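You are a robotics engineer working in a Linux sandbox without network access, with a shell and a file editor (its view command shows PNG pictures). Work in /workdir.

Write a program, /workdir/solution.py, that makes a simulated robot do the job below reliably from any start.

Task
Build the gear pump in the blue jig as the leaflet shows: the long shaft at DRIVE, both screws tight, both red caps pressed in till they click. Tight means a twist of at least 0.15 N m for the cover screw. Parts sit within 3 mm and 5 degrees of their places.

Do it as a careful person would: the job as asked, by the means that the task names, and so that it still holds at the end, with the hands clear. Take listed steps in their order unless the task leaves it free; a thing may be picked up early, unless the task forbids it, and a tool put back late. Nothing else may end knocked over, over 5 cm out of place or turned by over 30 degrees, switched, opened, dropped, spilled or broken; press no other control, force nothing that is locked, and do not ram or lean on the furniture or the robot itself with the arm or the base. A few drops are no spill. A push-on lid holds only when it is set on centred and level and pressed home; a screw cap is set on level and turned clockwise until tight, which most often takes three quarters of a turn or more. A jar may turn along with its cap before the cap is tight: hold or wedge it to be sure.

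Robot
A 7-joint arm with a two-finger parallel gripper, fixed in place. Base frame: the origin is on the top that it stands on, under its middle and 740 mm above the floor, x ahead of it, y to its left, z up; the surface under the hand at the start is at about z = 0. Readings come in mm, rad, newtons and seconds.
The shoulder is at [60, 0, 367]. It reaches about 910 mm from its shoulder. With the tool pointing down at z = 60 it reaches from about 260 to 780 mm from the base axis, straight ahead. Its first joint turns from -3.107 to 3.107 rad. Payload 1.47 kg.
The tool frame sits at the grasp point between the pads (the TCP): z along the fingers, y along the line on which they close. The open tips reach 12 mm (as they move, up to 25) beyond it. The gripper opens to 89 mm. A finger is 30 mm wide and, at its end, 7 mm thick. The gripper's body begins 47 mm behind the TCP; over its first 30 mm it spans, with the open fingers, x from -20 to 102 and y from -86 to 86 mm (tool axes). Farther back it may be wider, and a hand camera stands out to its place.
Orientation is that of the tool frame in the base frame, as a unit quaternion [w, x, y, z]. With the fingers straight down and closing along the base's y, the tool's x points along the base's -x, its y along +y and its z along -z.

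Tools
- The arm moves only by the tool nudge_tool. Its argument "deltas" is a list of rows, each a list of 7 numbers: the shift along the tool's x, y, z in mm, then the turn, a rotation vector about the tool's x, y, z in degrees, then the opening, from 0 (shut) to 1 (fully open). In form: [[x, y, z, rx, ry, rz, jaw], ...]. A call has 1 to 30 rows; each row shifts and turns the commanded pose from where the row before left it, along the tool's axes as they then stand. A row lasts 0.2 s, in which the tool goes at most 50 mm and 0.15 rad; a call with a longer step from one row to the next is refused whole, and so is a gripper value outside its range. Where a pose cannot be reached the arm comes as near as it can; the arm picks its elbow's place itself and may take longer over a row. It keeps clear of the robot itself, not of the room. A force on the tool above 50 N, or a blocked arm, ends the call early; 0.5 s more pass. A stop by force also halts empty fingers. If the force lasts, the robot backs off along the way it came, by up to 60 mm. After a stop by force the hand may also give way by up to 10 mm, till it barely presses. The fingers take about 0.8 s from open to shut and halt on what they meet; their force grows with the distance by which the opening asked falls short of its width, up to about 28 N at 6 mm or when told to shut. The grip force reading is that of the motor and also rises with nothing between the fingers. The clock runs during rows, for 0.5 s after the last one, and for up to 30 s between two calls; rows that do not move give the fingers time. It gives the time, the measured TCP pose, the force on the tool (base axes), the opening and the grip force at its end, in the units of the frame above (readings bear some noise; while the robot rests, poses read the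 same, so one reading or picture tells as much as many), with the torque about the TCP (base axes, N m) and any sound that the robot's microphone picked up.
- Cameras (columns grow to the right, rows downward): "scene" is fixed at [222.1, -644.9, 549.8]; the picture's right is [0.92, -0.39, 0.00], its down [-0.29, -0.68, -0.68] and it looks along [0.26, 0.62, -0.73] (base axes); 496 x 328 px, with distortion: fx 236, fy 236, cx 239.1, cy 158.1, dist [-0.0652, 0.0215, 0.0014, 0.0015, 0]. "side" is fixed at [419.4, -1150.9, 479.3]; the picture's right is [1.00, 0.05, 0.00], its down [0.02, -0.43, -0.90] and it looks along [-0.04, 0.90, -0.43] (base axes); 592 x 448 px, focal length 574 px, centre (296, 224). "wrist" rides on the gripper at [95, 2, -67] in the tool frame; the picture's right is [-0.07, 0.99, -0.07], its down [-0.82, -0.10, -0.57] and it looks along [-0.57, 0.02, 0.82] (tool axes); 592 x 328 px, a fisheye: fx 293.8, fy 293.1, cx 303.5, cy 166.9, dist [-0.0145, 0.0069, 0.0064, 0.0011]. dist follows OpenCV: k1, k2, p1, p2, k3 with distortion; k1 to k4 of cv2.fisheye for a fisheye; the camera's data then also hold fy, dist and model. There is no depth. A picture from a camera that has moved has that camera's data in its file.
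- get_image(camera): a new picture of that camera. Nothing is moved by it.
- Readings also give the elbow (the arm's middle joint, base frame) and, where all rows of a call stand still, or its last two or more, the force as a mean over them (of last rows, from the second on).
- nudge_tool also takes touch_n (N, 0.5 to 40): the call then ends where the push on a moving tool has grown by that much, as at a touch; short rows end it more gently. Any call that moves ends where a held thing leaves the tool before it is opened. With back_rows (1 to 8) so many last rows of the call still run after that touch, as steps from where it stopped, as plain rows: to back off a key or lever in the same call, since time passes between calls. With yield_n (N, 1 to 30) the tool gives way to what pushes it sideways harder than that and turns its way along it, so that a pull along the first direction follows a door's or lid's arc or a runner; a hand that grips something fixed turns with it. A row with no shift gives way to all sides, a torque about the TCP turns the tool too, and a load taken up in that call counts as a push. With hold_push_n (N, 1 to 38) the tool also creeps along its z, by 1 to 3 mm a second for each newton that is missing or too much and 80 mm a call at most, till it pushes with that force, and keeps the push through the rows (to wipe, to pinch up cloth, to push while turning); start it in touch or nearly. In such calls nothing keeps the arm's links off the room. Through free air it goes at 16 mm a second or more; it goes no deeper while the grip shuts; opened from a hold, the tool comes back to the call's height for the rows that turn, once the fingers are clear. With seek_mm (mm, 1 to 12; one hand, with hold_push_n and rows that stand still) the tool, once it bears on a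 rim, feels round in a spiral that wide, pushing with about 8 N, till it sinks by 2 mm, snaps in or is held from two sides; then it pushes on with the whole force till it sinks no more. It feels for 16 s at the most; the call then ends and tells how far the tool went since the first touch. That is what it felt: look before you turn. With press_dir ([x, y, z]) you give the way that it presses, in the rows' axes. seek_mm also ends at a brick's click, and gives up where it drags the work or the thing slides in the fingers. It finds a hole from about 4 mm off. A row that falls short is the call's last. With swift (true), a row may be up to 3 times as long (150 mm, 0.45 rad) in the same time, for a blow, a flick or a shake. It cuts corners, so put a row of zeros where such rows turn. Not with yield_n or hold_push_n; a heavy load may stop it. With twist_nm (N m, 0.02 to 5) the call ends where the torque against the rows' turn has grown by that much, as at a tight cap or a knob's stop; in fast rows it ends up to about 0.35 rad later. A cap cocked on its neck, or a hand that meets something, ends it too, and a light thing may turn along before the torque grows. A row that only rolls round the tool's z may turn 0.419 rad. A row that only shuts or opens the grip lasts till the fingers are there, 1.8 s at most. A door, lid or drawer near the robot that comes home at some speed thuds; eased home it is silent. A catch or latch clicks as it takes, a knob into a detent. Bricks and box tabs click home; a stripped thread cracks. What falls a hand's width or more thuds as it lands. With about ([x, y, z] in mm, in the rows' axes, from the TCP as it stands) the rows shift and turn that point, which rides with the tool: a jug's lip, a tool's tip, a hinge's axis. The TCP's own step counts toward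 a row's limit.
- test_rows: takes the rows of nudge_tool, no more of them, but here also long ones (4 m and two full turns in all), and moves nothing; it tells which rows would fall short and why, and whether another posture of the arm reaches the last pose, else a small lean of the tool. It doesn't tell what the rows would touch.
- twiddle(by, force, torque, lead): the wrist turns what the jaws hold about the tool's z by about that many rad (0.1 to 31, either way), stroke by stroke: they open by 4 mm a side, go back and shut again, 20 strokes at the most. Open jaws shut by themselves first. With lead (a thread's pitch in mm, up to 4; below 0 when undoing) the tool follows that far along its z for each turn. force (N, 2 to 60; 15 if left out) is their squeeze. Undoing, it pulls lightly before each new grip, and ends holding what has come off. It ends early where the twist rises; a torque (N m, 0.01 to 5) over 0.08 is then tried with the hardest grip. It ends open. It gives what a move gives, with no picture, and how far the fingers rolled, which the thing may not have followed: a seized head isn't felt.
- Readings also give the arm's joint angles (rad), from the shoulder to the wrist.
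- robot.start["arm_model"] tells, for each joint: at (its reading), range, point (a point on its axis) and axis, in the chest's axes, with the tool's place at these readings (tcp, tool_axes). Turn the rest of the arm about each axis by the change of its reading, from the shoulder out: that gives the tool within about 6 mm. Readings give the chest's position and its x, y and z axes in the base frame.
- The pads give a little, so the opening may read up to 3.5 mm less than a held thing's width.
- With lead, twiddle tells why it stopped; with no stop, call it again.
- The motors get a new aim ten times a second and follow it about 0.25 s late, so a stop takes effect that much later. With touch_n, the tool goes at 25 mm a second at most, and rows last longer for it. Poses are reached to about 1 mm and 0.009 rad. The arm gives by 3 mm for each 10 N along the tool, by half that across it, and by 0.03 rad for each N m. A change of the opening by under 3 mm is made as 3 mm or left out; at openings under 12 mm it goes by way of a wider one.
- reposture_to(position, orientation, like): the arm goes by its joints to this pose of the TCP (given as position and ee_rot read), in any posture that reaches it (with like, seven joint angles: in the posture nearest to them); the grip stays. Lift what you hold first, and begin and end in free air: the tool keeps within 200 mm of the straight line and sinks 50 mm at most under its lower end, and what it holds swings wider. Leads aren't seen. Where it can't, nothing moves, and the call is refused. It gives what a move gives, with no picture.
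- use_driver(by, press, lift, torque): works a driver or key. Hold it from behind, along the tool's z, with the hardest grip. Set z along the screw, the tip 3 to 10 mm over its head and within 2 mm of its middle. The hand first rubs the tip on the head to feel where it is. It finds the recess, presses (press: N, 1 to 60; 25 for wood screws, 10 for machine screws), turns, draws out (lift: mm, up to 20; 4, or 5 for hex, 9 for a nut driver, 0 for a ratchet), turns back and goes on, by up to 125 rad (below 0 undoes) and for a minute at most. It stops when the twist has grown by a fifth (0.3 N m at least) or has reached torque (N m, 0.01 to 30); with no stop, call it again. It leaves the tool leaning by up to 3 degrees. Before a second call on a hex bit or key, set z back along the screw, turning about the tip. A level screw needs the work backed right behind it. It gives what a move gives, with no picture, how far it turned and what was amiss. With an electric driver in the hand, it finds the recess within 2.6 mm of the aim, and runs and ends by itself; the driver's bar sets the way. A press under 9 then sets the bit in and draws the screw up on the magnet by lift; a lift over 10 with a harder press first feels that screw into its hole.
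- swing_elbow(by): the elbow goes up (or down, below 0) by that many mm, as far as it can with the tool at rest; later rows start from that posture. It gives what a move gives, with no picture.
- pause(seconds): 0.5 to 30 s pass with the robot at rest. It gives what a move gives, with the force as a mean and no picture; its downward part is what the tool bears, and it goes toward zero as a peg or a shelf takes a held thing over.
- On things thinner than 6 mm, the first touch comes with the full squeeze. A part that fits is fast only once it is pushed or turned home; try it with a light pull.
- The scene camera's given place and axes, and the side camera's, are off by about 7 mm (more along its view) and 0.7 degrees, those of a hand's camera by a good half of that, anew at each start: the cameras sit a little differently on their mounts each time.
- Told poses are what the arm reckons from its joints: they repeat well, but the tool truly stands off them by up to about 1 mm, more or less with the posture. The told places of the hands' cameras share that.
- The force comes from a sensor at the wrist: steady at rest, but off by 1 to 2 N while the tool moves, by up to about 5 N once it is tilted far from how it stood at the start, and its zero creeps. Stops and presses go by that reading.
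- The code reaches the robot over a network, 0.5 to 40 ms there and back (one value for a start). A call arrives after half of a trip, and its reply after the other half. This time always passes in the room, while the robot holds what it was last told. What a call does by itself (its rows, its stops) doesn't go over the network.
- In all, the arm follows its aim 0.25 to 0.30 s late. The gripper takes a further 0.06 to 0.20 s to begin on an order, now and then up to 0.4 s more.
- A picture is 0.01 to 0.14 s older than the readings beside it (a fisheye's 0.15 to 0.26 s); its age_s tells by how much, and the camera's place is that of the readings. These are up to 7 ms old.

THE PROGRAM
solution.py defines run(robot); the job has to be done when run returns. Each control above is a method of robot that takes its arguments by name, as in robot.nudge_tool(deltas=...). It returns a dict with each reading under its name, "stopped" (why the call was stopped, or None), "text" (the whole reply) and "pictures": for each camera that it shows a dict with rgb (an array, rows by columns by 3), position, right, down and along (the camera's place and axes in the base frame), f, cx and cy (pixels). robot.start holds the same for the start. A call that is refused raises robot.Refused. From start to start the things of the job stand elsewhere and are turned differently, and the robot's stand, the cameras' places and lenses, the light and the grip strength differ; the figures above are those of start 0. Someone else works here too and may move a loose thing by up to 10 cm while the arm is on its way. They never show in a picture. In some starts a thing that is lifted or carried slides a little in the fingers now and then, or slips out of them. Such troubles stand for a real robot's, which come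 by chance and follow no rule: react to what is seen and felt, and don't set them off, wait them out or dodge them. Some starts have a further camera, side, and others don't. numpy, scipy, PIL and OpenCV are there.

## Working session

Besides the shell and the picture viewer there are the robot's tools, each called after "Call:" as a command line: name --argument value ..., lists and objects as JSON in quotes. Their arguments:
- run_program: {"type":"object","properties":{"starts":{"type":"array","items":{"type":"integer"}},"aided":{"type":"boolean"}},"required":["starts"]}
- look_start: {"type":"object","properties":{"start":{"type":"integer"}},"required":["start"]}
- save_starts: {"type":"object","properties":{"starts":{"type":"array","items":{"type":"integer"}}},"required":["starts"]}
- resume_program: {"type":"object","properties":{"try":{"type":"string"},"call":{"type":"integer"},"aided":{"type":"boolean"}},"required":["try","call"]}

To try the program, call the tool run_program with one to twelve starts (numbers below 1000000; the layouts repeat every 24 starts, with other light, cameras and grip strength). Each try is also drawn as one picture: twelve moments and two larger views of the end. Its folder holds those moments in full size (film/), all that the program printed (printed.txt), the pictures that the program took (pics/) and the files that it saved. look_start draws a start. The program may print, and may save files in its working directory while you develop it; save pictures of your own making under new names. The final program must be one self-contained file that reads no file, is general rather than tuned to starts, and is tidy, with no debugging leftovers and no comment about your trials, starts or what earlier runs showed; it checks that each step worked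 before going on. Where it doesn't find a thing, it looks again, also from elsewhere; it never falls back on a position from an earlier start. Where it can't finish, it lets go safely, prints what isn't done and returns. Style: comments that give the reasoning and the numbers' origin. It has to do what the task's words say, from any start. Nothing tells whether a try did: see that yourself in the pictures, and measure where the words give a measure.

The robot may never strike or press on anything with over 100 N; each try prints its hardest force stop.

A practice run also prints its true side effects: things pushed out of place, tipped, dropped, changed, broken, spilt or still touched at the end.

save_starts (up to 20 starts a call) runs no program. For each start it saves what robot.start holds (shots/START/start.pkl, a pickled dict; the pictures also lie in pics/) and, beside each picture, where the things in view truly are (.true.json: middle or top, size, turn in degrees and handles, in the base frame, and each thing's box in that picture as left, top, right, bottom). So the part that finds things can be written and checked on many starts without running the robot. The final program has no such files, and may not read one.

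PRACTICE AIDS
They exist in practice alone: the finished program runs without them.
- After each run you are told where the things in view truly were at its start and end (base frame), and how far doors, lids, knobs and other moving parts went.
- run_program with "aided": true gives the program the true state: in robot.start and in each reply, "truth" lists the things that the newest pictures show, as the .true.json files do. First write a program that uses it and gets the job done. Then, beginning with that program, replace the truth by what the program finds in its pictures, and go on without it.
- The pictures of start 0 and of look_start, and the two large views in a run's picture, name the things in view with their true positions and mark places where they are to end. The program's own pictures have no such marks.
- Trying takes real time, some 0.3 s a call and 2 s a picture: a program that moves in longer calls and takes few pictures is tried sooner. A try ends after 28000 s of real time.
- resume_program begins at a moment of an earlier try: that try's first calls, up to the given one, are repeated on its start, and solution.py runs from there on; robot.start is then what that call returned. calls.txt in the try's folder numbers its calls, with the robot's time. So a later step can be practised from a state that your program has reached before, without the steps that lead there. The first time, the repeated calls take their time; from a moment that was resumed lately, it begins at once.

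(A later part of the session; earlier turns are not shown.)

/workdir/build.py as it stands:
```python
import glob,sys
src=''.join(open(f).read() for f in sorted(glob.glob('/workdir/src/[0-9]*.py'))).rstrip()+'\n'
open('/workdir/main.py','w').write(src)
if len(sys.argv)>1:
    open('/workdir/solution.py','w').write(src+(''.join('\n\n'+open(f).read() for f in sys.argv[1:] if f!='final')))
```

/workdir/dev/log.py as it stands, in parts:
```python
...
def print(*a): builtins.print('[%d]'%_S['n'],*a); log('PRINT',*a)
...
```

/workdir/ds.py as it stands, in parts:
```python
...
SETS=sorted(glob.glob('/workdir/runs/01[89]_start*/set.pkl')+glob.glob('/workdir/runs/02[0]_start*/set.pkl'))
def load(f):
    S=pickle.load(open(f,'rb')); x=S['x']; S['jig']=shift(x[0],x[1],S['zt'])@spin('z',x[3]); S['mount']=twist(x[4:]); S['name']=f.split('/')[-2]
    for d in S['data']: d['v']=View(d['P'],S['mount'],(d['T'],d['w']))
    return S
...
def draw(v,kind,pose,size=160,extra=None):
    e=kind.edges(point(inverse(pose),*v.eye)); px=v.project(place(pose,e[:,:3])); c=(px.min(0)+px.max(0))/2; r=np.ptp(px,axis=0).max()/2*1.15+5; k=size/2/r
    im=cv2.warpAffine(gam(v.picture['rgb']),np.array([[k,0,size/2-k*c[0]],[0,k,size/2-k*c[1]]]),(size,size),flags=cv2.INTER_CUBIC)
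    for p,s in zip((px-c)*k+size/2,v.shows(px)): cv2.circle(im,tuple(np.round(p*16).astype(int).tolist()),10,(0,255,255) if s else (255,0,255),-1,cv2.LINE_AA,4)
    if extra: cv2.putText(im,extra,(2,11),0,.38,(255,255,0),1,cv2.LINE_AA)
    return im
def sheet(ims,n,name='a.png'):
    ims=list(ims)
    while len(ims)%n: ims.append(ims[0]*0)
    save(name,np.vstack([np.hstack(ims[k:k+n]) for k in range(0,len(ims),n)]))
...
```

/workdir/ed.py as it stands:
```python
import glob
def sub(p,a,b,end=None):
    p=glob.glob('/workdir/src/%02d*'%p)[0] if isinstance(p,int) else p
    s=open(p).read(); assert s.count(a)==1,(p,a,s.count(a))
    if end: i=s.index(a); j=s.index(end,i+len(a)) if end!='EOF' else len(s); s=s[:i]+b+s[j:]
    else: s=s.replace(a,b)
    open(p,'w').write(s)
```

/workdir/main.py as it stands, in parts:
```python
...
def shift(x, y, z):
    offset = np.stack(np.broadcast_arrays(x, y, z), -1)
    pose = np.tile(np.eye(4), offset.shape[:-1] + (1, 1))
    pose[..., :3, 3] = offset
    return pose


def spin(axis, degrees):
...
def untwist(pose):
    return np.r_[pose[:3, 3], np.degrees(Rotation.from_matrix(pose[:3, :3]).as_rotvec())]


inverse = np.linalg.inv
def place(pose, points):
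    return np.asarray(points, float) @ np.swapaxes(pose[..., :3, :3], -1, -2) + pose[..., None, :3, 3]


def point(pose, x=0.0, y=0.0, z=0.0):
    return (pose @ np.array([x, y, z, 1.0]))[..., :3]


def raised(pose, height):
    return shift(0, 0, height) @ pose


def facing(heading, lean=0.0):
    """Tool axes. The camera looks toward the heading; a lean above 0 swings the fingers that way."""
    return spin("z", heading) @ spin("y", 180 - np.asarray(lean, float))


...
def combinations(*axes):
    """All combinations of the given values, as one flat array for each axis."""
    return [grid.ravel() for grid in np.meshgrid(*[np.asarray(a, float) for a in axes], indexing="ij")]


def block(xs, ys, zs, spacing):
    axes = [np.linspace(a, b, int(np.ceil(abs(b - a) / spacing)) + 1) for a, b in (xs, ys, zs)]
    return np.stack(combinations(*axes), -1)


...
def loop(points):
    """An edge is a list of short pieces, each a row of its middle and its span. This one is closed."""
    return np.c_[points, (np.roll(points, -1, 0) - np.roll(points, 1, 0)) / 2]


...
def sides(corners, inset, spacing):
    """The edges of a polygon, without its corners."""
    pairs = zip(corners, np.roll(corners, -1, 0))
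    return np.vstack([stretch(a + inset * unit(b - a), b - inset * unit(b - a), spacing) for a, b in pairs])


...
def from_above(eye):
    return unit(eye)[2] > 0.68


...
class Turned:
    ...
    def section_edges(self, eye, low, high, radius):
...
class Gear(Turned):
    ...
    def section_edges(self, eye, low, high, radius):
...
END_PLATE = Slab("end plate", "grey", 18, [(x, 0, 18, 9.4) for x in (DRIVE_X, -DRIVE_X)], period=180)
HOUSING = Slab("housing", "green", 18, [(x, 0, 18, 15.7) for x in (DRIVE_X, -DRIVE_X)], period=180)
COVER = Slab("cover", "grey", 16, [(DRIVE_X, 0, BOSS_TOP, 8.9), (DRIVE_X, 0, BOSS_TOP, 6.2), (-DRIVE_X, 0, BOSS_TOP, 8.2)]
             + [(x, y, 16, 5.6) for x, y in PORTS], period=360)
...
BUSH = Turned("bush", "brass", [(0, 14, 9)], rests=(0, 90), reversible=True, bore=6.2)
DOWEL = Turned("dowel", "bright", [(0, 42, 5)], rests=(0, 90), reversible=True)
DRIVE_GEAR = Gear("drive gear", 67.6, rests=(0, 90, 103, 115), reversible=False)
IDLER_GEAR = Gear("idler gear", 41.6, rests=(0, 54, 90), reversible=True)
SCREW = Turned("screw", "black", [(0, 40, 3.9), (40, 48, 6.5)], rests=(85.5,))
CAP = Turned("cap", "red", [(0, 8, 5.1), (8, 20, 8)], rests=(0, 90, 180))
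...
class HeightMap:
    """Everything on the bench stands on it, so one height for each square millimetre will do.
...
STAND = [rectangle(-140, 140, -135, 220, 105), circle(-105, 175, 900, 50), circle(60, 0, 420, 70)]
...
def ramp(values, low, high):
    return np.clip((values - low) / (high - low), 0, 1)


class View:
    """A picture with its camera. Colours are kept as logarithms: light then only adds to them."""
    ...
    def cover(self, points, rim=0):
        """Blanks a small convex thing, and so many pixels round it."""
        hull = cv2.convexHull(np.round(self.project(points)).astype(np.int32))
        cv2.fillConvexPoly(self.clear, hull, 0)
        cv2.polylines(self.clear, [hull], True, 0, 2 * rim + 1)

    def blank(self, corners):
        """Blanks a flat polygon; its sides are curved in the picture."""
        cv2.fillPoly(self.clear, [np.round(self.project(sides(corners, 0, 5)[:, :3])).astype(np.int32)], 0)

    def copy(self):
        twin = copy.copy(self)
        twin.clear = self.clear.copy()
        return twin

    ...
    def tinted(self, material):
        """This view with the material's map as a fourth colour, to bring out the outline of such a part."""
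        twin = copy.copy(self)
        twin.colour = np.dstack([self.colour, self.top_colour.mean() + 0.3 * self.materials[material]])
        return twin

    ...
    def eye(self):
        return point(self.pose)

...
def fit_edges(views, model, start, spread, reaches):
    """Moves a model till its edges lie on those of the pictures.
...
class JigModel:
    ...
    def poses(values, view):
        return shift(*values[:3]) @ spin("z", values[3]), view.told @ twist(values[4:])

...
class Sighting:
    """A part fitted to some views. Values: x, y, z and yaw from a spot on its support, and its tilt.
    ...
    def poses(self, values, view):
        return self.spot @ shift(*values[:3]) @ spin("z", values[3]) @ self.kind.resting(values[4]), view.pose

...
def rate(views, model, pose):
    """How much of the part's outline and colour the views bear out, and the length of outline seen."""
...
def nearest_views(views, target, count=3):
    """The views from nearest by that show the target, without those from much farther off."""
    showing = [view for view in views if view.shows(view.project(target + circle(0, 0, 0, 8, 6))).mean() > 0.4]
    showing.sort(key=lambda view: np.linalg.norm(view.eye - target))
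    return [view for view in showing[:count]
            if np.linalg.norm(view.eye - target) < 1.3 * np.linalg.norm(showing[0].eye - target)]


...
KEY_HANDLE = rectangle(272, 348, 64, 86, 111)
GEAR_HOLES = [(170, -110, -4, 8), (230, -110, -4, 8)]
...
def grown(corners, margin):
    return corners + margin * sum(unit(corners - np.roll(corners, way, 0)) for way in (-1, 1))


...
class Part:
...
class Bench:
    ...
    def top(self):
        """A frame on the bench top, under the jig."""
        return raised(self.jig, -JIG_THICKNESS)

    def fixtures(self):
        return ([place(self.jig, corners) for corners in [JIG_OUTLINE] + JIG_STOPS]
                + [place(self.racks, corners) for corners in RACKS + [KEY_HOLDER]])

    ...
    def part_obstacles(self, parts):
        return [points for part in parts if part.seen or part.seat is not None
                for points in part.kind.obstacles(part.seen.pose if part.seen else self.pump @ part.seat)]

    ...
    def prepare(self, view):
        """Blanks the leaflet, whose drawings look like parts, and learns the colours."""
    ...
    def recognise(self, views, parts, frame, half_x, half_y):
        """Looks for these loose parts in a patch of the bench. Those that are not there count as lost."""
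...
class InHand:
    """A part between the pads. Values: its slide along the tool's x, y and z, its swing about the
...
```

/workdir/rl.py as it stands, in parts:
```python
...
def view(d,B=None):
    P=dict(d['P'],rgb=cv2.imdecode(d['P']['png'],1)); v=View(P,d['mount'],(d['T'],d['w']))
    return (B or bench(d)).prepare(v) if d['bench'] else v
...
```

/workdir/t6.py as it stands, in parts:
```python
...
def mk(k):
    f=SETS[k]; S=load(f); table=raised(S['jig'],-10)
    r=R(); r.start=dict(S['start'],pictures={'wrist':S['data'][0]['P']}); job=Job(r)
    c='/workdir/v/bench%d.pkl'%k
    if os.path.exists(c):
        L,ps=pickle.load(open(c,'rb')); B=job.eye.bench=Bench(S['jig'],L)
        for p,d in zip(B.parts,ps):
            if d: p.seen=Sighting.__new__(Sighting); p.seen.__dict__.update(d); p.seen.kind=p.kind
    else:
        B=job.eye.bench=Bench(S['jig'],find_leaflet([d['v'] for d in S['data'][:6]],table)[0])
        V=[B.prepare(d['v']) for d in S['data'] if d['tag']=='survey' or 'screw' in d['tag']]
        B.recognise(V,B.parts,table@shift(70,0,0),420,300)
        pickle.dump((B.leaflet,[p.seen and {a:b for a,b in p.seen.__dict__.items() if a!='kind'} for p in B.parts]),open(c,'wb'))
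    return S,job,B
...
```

View /workdir/v/a.png

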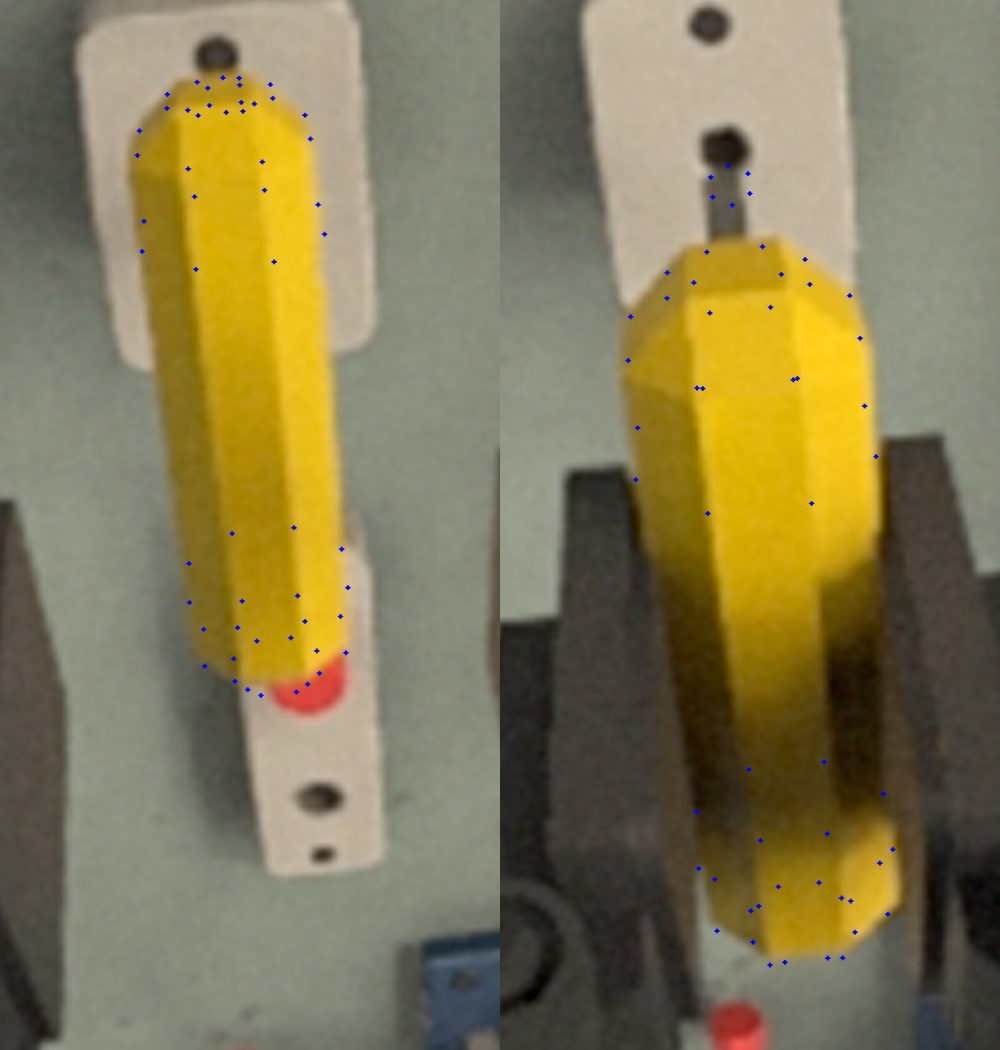

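```bash
cd /workdir && cp -r src v/src_bak1 && python3 - <<'E'
from ed import sub
# ---- kinds
sub(2,'''    def edges(self, eye):
        return self.rims
''','''    def edges(self, eye, held=False):
        return self.rims
''')
sub(2,'''    def edges(self, eye):
        rows = np.vstack([rows for section in self.sections for rows in self.section_edges(eye, *section)])
''','''    def edges(self, eye, held=False):
        above = from_above(eye) and not held
        rows = np.vstack([rows for section in self.sections for rows in self.section_edges(eye, above, *section)])
''')
sub(2,'''or not (from_above(eye) or isinstance(self, Gear)):''','''or not (above or isinstance(self, Gear)):''')
sub(2,'''        if self.bore and from_above(eye):''','''        if self.bore and above:''')
sub(2,'''    def section_edges(self, eye, low, high, radius):
        rows = [loop(''','''    def section_edges(self, eye, above, low, high, radius):
        rows = [loop(''')
sub(2,'''    def section_edges(self, eye, low, high, radius):
        # From above''','''    def section_edges(self, eye, above, low, high, radius):
        # From above''')
sub(2,'''        above = from_above(eye)
        if high != self.FACE:
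            return super().section_edges(eye, low, high, radius) * (1 if not above else 2 if high > self.FACE else 0)
''','''        if high != self.FACE:
            weight = 1 if not above else 2 if high > self.FACE else 0
            return super().section_edges(eye, above, low, high, radius) * weight
''')
sub(2,'''DRIVE_X = -12.5 ''','''class Key(Turned):
    """The hex key: a shaft, a neck and, along its y, a 72 x 18 x 18 handle with all its edges bevelled."""
    period = 180
    HANDLE = 107        # the height of the handle's middle
    CORNERS = np.vstack([np.stack(combinations(*3 * [(-1, 1)]), -1) * half
                         for half in ((9, 30.7, 3.7), (3.7, 36, 3.7), (3.7, 30.7, 9))]) + [0, 0, HANDLE]

    def __init__(self):
        super().__init__("hex key", "yellow", [(0, 88, 3.1), (88, 98, 7), (98, 116, 9)], rests=(87,))
        self.skin = np.vstack([self.skin[:48], self.CORNERS])

    def edges(self, eye, held=False):
        """The handle's outline, and the end of the shaft where the handle does not hide it."""
        def flat(points):
            rays = (points - eye) @ np.linalg.svd([eye - [0, 0, self.HANDLE]])[2].T
            return (1000 * rays[:, 1:] / rays[:, :1]).astype(np.float32)

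        rim = self.CORNERS[cv2.convexHull(flat(self.CORNERS), returnPoints=False).ravel()]
        end, _, *flanks = self.section_edges(eye, False, 0, 44, self.sections[0, 2])
        shaft = np.vstack([end[end[:, :2] @ eye[:2] > 0]] + flanks)
        beside = [cv2.pointPolygonTest(flat(rim), spot.tolist(), True) < -8 for spot in flat(shaft[:, :3])]
        return np.vstack([sides(rim, 0.5, 2.5), shaft[beside]])

    def swatches(self, eye):
        return {self.material: block((0, 0), (-30, 30), (self.HANDLE, self.HANDLE), 8)}

    def yaws(self, tilt):
        return super().yaws(tilt) if tilt else np.arange(0, self.period, 5.0)


DRIVE_X = -12.5 ''')
sub(2,'''rests=(0, 90, 180))
''','''rests=(0, 90, 180))
KEY = Key()
''')
sub(4,'''            "red": ramp(warm, 0.35, 0.9),
''','''            "red": ramp(warm, 0.35, 0.9),
            "yellow": ramp(yellow, 0.5, 1),
''')
# ---- bench
sub(6,'''DRIVE_GEAR: GEAR_HOLES, IDLER_GEAR: GEAR_HOLES}''','''DRIVE_GEAR: GEAR_HOLES, IDLER_GEAR: GEAR_HOLES,
              KEY: [(310, 75, -6, 40)]}''')
sub(6,'''SEARCH_ORDER = [(COVER,), (HOUSING,), (END_PLATE,), (CAP,), (BUSH,), (SCREW,), (DRIVE_GEAR, IDLER_GEAR), (DOWEL,)]''',
'''SEARCH_ORDER = [(KEY,), (COVER,), (HOUSING,), (END_PLATE,), (CAP,), (BUSH,), (SCREW,), (DRIVE_GEAR, IDLER_GEAR),
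                (DOWEL,)]''')
sub(6,'''        kinds = [END_PLATE, HOUSING, COVER, DRIVE_GEAR, IDLER_GEAR] + 2 * [BUSH, DOWEL, SCREW, CAP]
''','''        kinds = [END_PLATE, HOUSING, COVER, DRIVE_GEAR, IDLER_GEAR] + 2 * [BUSH, DOWEL, SCREW, CAP] + [KEY]
''')
sub(6,'''        return HeightMap(self.top[2, 3], STAND + self.fixtures() + [place(self.racks, KEY_HANDLE)] + leaflet + parts)
''','''        if not (without and without.kind is KEY):       # the key is tall, so its place is shunned even unseen
            parts.append(place(self.racks, KEY_HANDLE))
        return HeightMap(self.top[2, 3], STAND + self.fixtures() + leaflet + parts)
''')
sub(6,'''        for height in (0, -10, -22):
            view.blank(place(raised(self.racks, height), grown(KEY_HANDLE, 2)))
''','')
sub(6,'''        rest = [view.copy() for view in views]
''','''        views, rest = ([view.copy() for view in views] for _ in range(2))
''')
sub(6,'''            options = {kind: self''','''            for view, points in itertools.product(views, self.part_obstacles([self.key])):
                view.cover(points, 2)       # it may hide what stands in the racks
            options = {kind: self''')
sub(6,'''        self.parts = [Part(kind) for kind in kinds]
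''','''        self.parts = [Part(kind) for kind in kinds]
        self.key = self.parts[-1]
''')
sub(6,'''                found.append(Sighting(near, kind, spot, tilt, floor))
''','''                # The key leans in its holder, by up to 5 mm at the handle.
                found.append(Sighting(near, kind, spot, tilt, floor, (12, 7) * (kind is KEY) + (4, 2.5, 1.5)))
''')
E
python3 build.py; cat t3.py; cat > t9.py <<'E'
from rl import *
ims=[]
for f in SETS:
    S=load(f); table=raised(S['jig'],-10); L=pickle.load(open('v/bench%d.pkl'%SETS.index(f),'rb'))[0]
    B=Bench(S['jig'],L); V=[B.prepare(d['v']) for d in S['data'] if d['tag']=='survey']
    t=time.time(); B.recognise(V,[B.key],table@shift(70,0,0),420,300); s=B.key.seen
    print(S['name'],s and (untwist(inverse(B.jig)@s.pose)[[0,1,2,5]],round(s.quality,2),round(s.evidence,1)),round(time.time()-t,1))
    if s: ims.append(draw(nearest_views(V,s.middle)[0],KEY,s.fitted,200))
sheet(ims,6)
E
python3 t9.py
```

```text
from ds import *
import time,sys
LOG={}
old=Bench.sightings
def new(self,kind,*a):
    LOG[kind]=old(self,kind,*a); return LOG[kind]
Bench.sightings=new
def rep(p,S):
    s=p.seen
    if not s: return p.kind.name[:5]+' LOST'
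    T=[t for t in S['truth'] if NAMES.get(t['name']) is p.kind]; err=lambda s:min(np.linalg.norm(s.middle-t['centre']) for t in T)
    t=min(T,key=lambda t:np.linalg.norm(s.middle-t['centre'])); bad=lambda s:err(s)>4.5 or min(abs(s.tilt-t['tilt']),abs(180-s.tilt-t['tilt']))>12
    rival=max([o.evidence for o in LOG[p.kind] if err(o)>4.5 or (bad(o) and o.overlaps(s))]+[0])
    return '%s %.1f/%.1f%s'%(p.kind.name[:3],s.evidence,rival,' BAD(e%.0f T%d)'%(err(s),s.tilt) if bad(s) else '')
ims=[]
for f in [SETS[int(k)] for k in sys.argv[1:]]:
    S=load(f); table=raised(S['jig'],-10); t0=time.time()
    B=Bench(S['jig'],find_leaflet([d['v'] for d in S['data'][:6]],table)[0])
    V=[B.prepare(d['v']) for d in S['data'] if d['tag']=='survey']
    B.recognise(V,B.parts,table@shift(70,0,0),420,300)
    print(S['name'],round(time.time()-t0),' '.join(rep(p,S) for p in B.parts[3:]))
    out=[]
    D=[d for d in S['data'] if d['tag'] in NAMES]
    for d,d2 in zip(D[::2],D[1::2]):
        if 1:
            k=NAMES[d['tag']]; p=min([p for p in B.parts if p.kind is k],key=lambda p:np.linalg.norm(p.seen.middle-d['target']) if p.seen else 20)
            near=[q for q in B.parts if q is p or (q.seen and np.linalg.norm((q.seen.middle-d['target'])[:2])<50)]
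            B.recognise([B.prepare(d['v']),B.prepare(d2['v'])],near,shift(*d['target'][:2],table[2,3]),100,100)
            p=min([p for p in near if p.kind is k],key=lambda p:np.linalg.norm(p.seen.middle-d['target']) if p.seen else 20)
            if not isinstance(k,Slab): out.append(rep(p,S))
            if p.seen and k in(DRIVE_GEAR,IDLER_GEAR,SCREW,DOWEL): ims+=[draw(q['v'],k,p.seen.pose,extra='T%.1f'%p.seen.tilt) for q in (d,d2)]
    print('   close',' '.join(sorted(out)))
sheet(ims,10)Traceback (most recent call last):
  File "/workdir/t9.py", line 6, in <module>
    t=time.time(); B.recognise(V,[B.key],table@shift(70,0,0),420,300); s=B.key.seen
                   ~~~~~~~~~~~^^^^^^^^^^^^^^^^^^^^^^^^^^^^^^^^^^^^^^^
  File "/workdir/main.py", line 1218, in recognise
    options = {kind: self.sightings(kind, views, plan) for kind in {part.kind for part in wanted}}
                     ~~~~~~~~~~~~~~^^^^^^^^^^^^^^^^^^^
  File "/workdir/main.py", line 1229, in sightings
    guesses = [(False, spot, tilt, -np.inf) for tilt in kind.rests for spot in plan.search(kind, tilt, free, 3)]
                                                                               ~~~~~~~~~~~^^^^^^^^^^^^^^^^^^^^^
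  File "/workdir/main.py", line 1001, in search
    score = self.match(place(pose, edges[:, :3]), np.round(bearing(edges[:, 3:] @ pose[:3, :3].T) / 22.5) % 8)
  File "/workdir/main.py", line 989, in match
    total += self.level(z)[key][row:row + len(self.ys), column:column + len(self.xs)]
ValueError: operands could not be broadcast together with shapes (400,560) (400,559) (400,560) 
```

View /workdir/v/a.png

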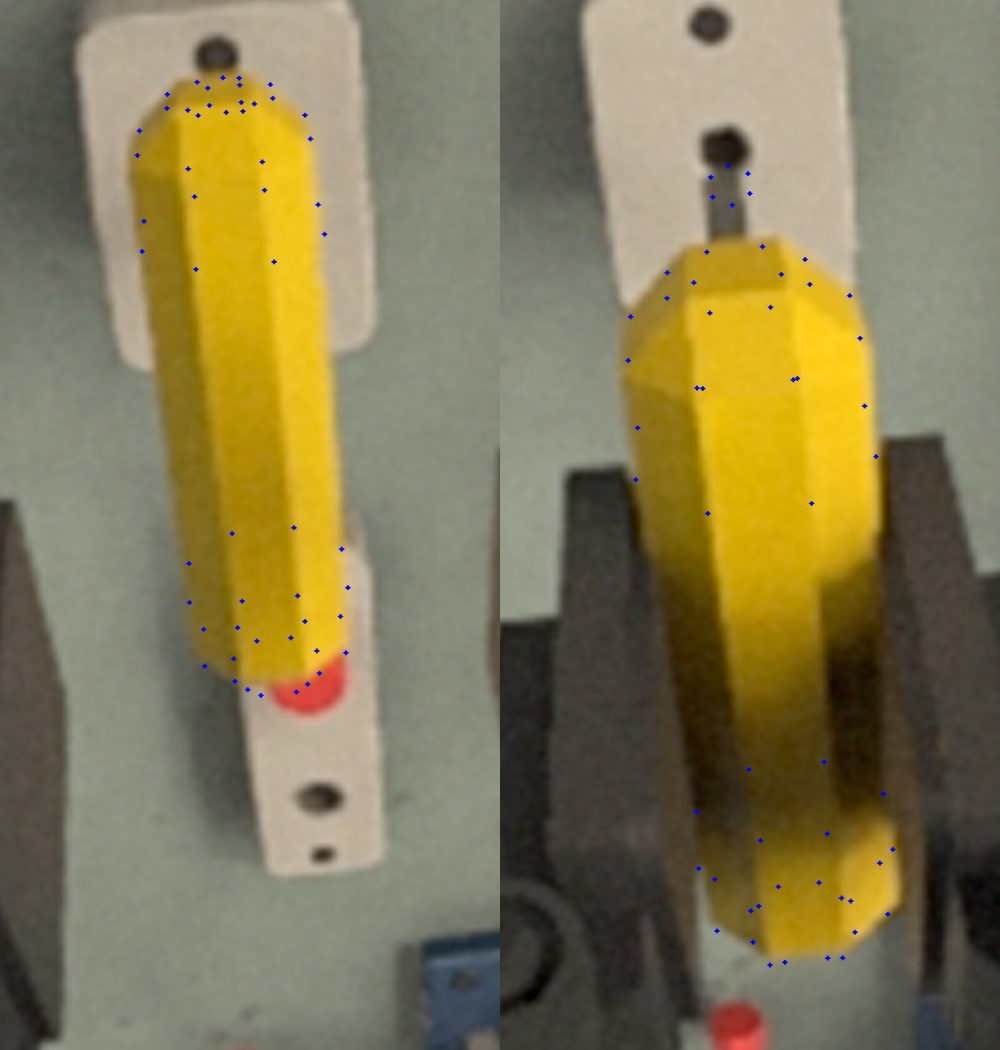

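```bash
cd /workdir && python3 - <<'E'
from ed import sub
sub(5,'PAD = 40 ','PAD = 50 ')
E
python3 build.py; python3 t9.py
```

```text
018_start13 (array([310.87,  74.64,  -6.  ,  87.15]), np.float64(0.7), np.float64(6.6)) 3.3
018_start4 (array([309.64,  71.46,  -6.  ,  85.78]), np.float64(0.65), np.float64(6.1)) 3.4
019_start1 (array([309.7 ,  71.  ,  -6.  ,  85.49]), np.float64(0.71), np.float64(6.6)) 3.2
019_start18 (array([309.71,  73.32,  -6.  ,  90.08]), np.float64(0.84), np.float64(8.9)) 3.4
019_start2 None 3.2
019_start27 (array([309.91,  75.99,  -6.  ,  89.83]), np.float64(0.77), np.float64(8.2)) 3.6
019_start6 (array([309.55,  74.07,  -6.  ,  90.08]), np.float64(0.89), np.float64(9.6)) 3.3
019_start9 (array([309.72,  72.79,  -6.  ,  85.57]), np.float64(0.41), np.float64(3.5)) 3.4
020_start16 (array([311.11,  71.78,  -6.  ,  89.9 ]), np.float64(0.84), np.float64(9.1)) 3.3
020_start26 (array([310.09,  75.07,  -6.  ,  89.93]), np.float64(0.85), np.float64(9.2)) 3.0
020_start37 (array([310.23,  74.23,  -6.  ,  89.93]), np.float64(0.68), np.float64(7.1)) 3.1
020_start51 (array([309.2 ,  77.43,  -6.  ,  89.92]), np.float64(0.87), np.float64(9.2)) 4.2
```

View /workdir/v/a.png

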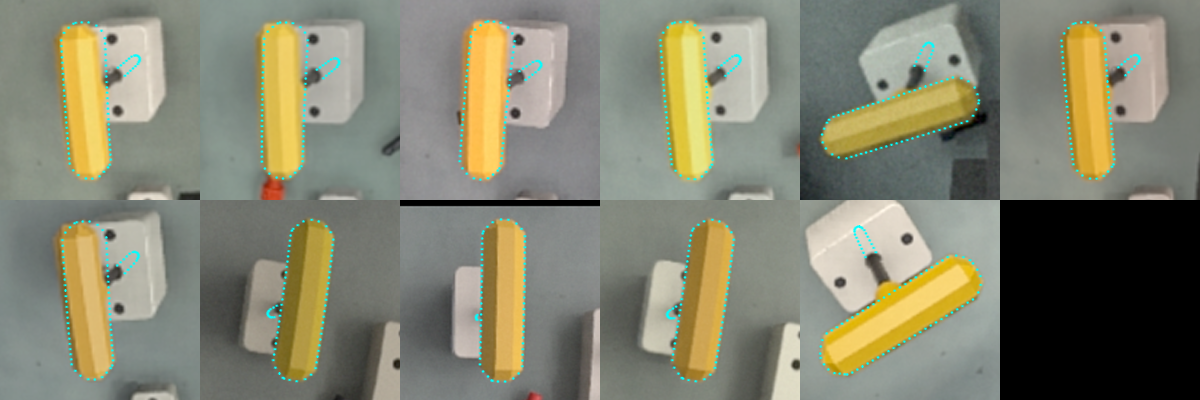

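```bash
cd /workdir && python3 - <<'E'
from ed import sub
sub(4,'ramp(yellow, 0.5, 1)','ramp(yellow, 0.3, 0.6)')
sub(4,'''        twin.colour = np.dstack([self.colour, self.top_colour.mean() + 0.3 * self.materials[material]])
''','''        tint = 0.3 * self.materials[material]
        if material == "yellow":        # strong enough to outweigh the edges between the handle's facets
            _, green, blue = cv2.split(np.exp(self.colour - self.top_colour))
            tint = np.log(1 + 4 * np.maximum(green - blue, 0))
        twin.colour = np.dstack([self.colour, self.top_colour.mean() + tint])
''')
sub(9,'''        return self.kind.edges(point(inverse(pose), *view.eye))
''','''        return self.kind.edges(point(inverse(pose), *view.eye), held=True)
''')
E
python3 build.py; python3 t9.py; cat > t10.py <<'E'
from rl import *
d=pickle.load(open('v/b0.pkl','rb')); b=d['bench']; B=Bench(b['jig'],b['leaflet'])
grip=shift(0,0,107)@facing(90,-9)@shift(0,0,-14)
rng=np.random.default_rng(0); ims=[]
for r,n in (('026','grip'),('026','held'),('026','over'),('027','held'),('027','over')):
    d=pickle.load(open('runs/%s_start0/%s.pkl'%(r,n),'rb')); v=B.prepare(View(d['P'],d['mount'],(d['T'],d['w']))); V=[v.tinted('yellow')]
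    for k in range(4):
        e=rng.normal(size=3)*[3,2,3]*(k>0); g=grip@shift(e[0],0,e[1]+17)@spin('y',e[2])@shift(0,0,-17)
        m=InHand(KEY,d['T'],g,18); val,_=fit_edges(V,m,np.zeros(5),[1,.3,1,1,.5],(20,12,6,3,2,1.5)); p=m.poses(val,v)[0]
        print(r,n,e,'->',untwist(grip@inverse(d['T'])@p),'q %.2f %.2f'%(rate(V,m,p)[0],rate(V,m,d['T']@inverse(g))[0]))
    ims.append(draw(v,KEY,p,300))
sheet(ims,5)
E
python3 t10.py
```

```text
018_start13 (array([310.19,  75.99,  -6.  ,  90.68]), np.float64(0.89), np.float64(8.8)) 3.3
018_start4 (array([309.93,  73.18,  -6.  ,  89.36]), np.float64(0.89), np.float64(8.8)) 3.3
019_start1 (array([309.93,  72.27,  -6.  ,  89.35]), np.float64(0.89), np.float64(8.6)) 3.2
019_start18 (array([310.17,  73.4 ,  -6.  ,  89.9 ]), np.float64(0.9), np.float64(9.5)) 3.3
019_start2 (array([309.78,  73.14,  -6.  ,  89.56]), np.float64(0.9), np.float64(9.0)) 3.3
019_start27 (array([310.04,  76.  ,  -6.  ,  89.81]), np.float64(0.86), np.float64(9.3)) 3.5
019_start6 (array([309.56,  74.26,  -6.  ,  89.95]), np.float64(0.93), np.float64(10.2)) 3.4
019_start9 (array([309.93,  74.51,  -6.  ,  89.96]), np.float64(0.88), np.float64(9.1)) 3.2
020_start16 (array([311.41,  71.73,  -6.  ,  90.05]), np.float64(0.9), np.float64(9.8)) 3.3
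020_start26 (array([310.14,  75.05,  -6.  ,  89.98]), np.float64(0.94), np.float64(10.4)) 3.2
020_start37 (array([310.23,  74.2 ,  -6.  ,  89.92]), np.float64(0.88), np.float64(9.5)) 3.1
020_start51 (array([309.37,  77.38,  -6.  ,  90.06]), np.float64(0.9), np.float64(9.5)) 4.0
026 grip [ 0. -0.  0.] -> [-0.29  3.56 -1.61  1.87 -0.    0.22] q 0.74 0.61
026 grip [ 0.31 -1.07  1.08] -> [-0.28  3.5  -1.59  1.85 -0.    0.2 ] q 0.74 0.67
026 grip [ 3.91  1.89 -2.11] -> [-0.15 -4.42  1.2  -1.37  0.    0.34] q 0.67 0.08
026 grip [-3.8  -1.25  0.12] -> [-0.28  3.57 -1.63  1.88 -0.    0.2 ] q 0.73 0.33
026 held [-0. -0. -0.] -> [ 0.18 -7.92  3.05 -2.59  0.02  0.73] q 0.74 0.76
026 held [-2.2  -1.09 -0.95] -> [ 0.18 -7.93  3.06 -2.59  0.02  0.73] q 0.74 0.49
026 held [ 1.23  2.09 -0.39] -> [ 0.22 -7.95  3.04 -2.61  0.02  0.67] q 0.74 0.39
026 held [ 4.1  -1.33  1.05] -> [ 1.16 -0.39 -0.07  0.38  0.01 -2.43] q 0.65 0.46
026 over [ 0.  0. -0.] -> [-0.19  0.28 -0.1   0.82 -0.    0.12] q 0.69 0.67
026 over [-2.77 -0.92  0.66] -> [-0.19 -2.99  1.04 -0.5   0.    0.27] q 0.59 0.46
026 over [-3.03 -0.42 -0.48] -> [-0.21 -3.    1.03 -0.5   0.    0.23] q 0.58 0.45
026 over [1.62 0.43 1.07] -> [-0.21  0.25 -0.06  0.81 -0.    0.19] q 0.68 0.30
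027 held [-0. -0.  0.] -> [-0.4  -3.48  0.63 -1.09  0.    0.2 ] q 0.89 0.78
027 held [ 4.48 -2.52  4.54] -> [-0.4   0.3  -0.68  0.53 -0.    0.1 ] q 0.81 0.35
027 held [4.04 1.56 0.79] -> [-0.42  0.25 -0.66  0.51 -0.    0.13] q 0.81 0.18
027 held [-0.94  2.92  5.88] -> [-0.42  0.23 -0.64  0.52 -0.    0.15] q 0.81 0.62
027 over [0. 0. 0.] -> [-0.1  -2.63 -0.02 -0.61  0.    0.06] q 0.70 0.58
027 over [-3.62 -0.01  1.97] -> [-0.09 -4.81  0.76 -1.48  0.    0.  ] q 0.67 0.49
027 over [-3.87  0.79  1.29] -> [-0.09 -4.85  0.84 -1.47  0.    0.1 ] q 0.66 0.52
027 over [ 2.09 -2.37 -1.99] -> [-0.12 -4.8   0.75 -1.5  -0.   -0.06] q 0.67 0.45
```

View /workdir/v/a.png

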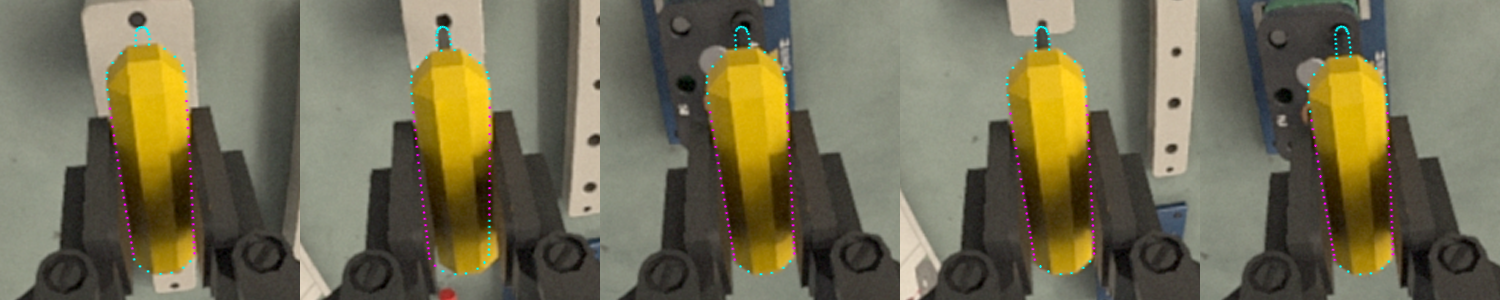

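```bash
cd /workdir && sed -e 's/^rng=/old=Key.edges\nKey.edges=lambda s,eye,held=False:(lambda e:e[e[:,2]>60])(old(s,eye))\nrng=/' t10.py > t11.py && python3 t11.py
```

```text
026 grip [ 0. -0.  0.] -> [-0.28  2.44 -1.26  1.41 -0.    0.16] q 0.95 0.90
026 grip [ 0.31 -1.07  1.08] -> [-0.29  2.93 -1.45  1.6  -0.    0.21] q 0.94 0.94
026 grip [ 3.91  1.89 -2.11] -> [-0.28  3.09 -1.48  1.68 -0.    0.2 ] q 0.94 0.14
026 grip [-3.8  -1.25  0.12] -> [-0.3   2.5  -1.27  1.44 -0.    0.18] q 0.95 0.32
026 held [-0. -0. -0.] -> [-0.06  1.96 -0.7   1.31 -0.    0.26] q 0.92 0.91
026 held [-2.2  -1.09 -0.95] -> [-0.06  2.07 -0.72  1.38 -0.    0.22] q 0.91 0.56
026 held [ 1.23  2.09 -0.39] -> [-0.05  2.29 -0.76  1.47 -0.    0.22] q 0.92 0.44
026 held [ 4.1  -1.33  1.05] -> [-0.06  2.67 -0.92  1.61 -0.    0.29] q 0.92 0.59
026 over [ 0.  0. -0.] -> [-0.23 -0.42  0.18  0.54 -0.    0.2 ] q 0.84 0.91
026 over [-2.77 -0.92  0.66] -> [-0.2  -0.5   0.14  0.49 -0.    0.16] q 0.84 0.52
026 over [-3.03 -0.42 -0.48] -> [-0.22 -0.91  0.32  0.33 -0.    0.16] q 0.84 0.58
026 over [1.62 0.43 1.07] -> [-0.18 -0.16  0.02  0.62 -0.    0.13] q 0.84 0.40
027 held [-0. -0.  0.] -> [-0.24  3.11 -1.5   1.72  0.   -0.15] q 0.88 0.91
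027 held [ 4.48 -2.52  4.54] -> [-0.24  5.2  -2.08  2.64  0.   -0.14] q 0.86 0.40
027 held [4.04 1.56 0.79] -> [-0.25  2.94 -1.46  1.62  0.   -0.16] q 0.88 0.23
027 held [-0.94  2.92  5.88] -> [-0.24  3.24 -1.51  1.78  0.   -0.17] q 0.88 0.62
027 over [0. 0. 0.] -> [-0.08  1.37 -1.31  1.14 -0.    0.  ] q 0.89 0.76
027 over [-3.62 -0.01  1.97] -> [-0.1   1.88 -1.51  1.35  0.   -0.02] q 0.88 0.52
027 over [-3.87  0.79  1.29] -> [-0.09  1.73 -1.44  1.29  0.   -0.03] q 0.88 0.61
027 over [ 2.09 -2.37 -1.99] -> [-0.1   2.3  -1.62  1.53  0.   -0.02] q 0.88 0.63
```

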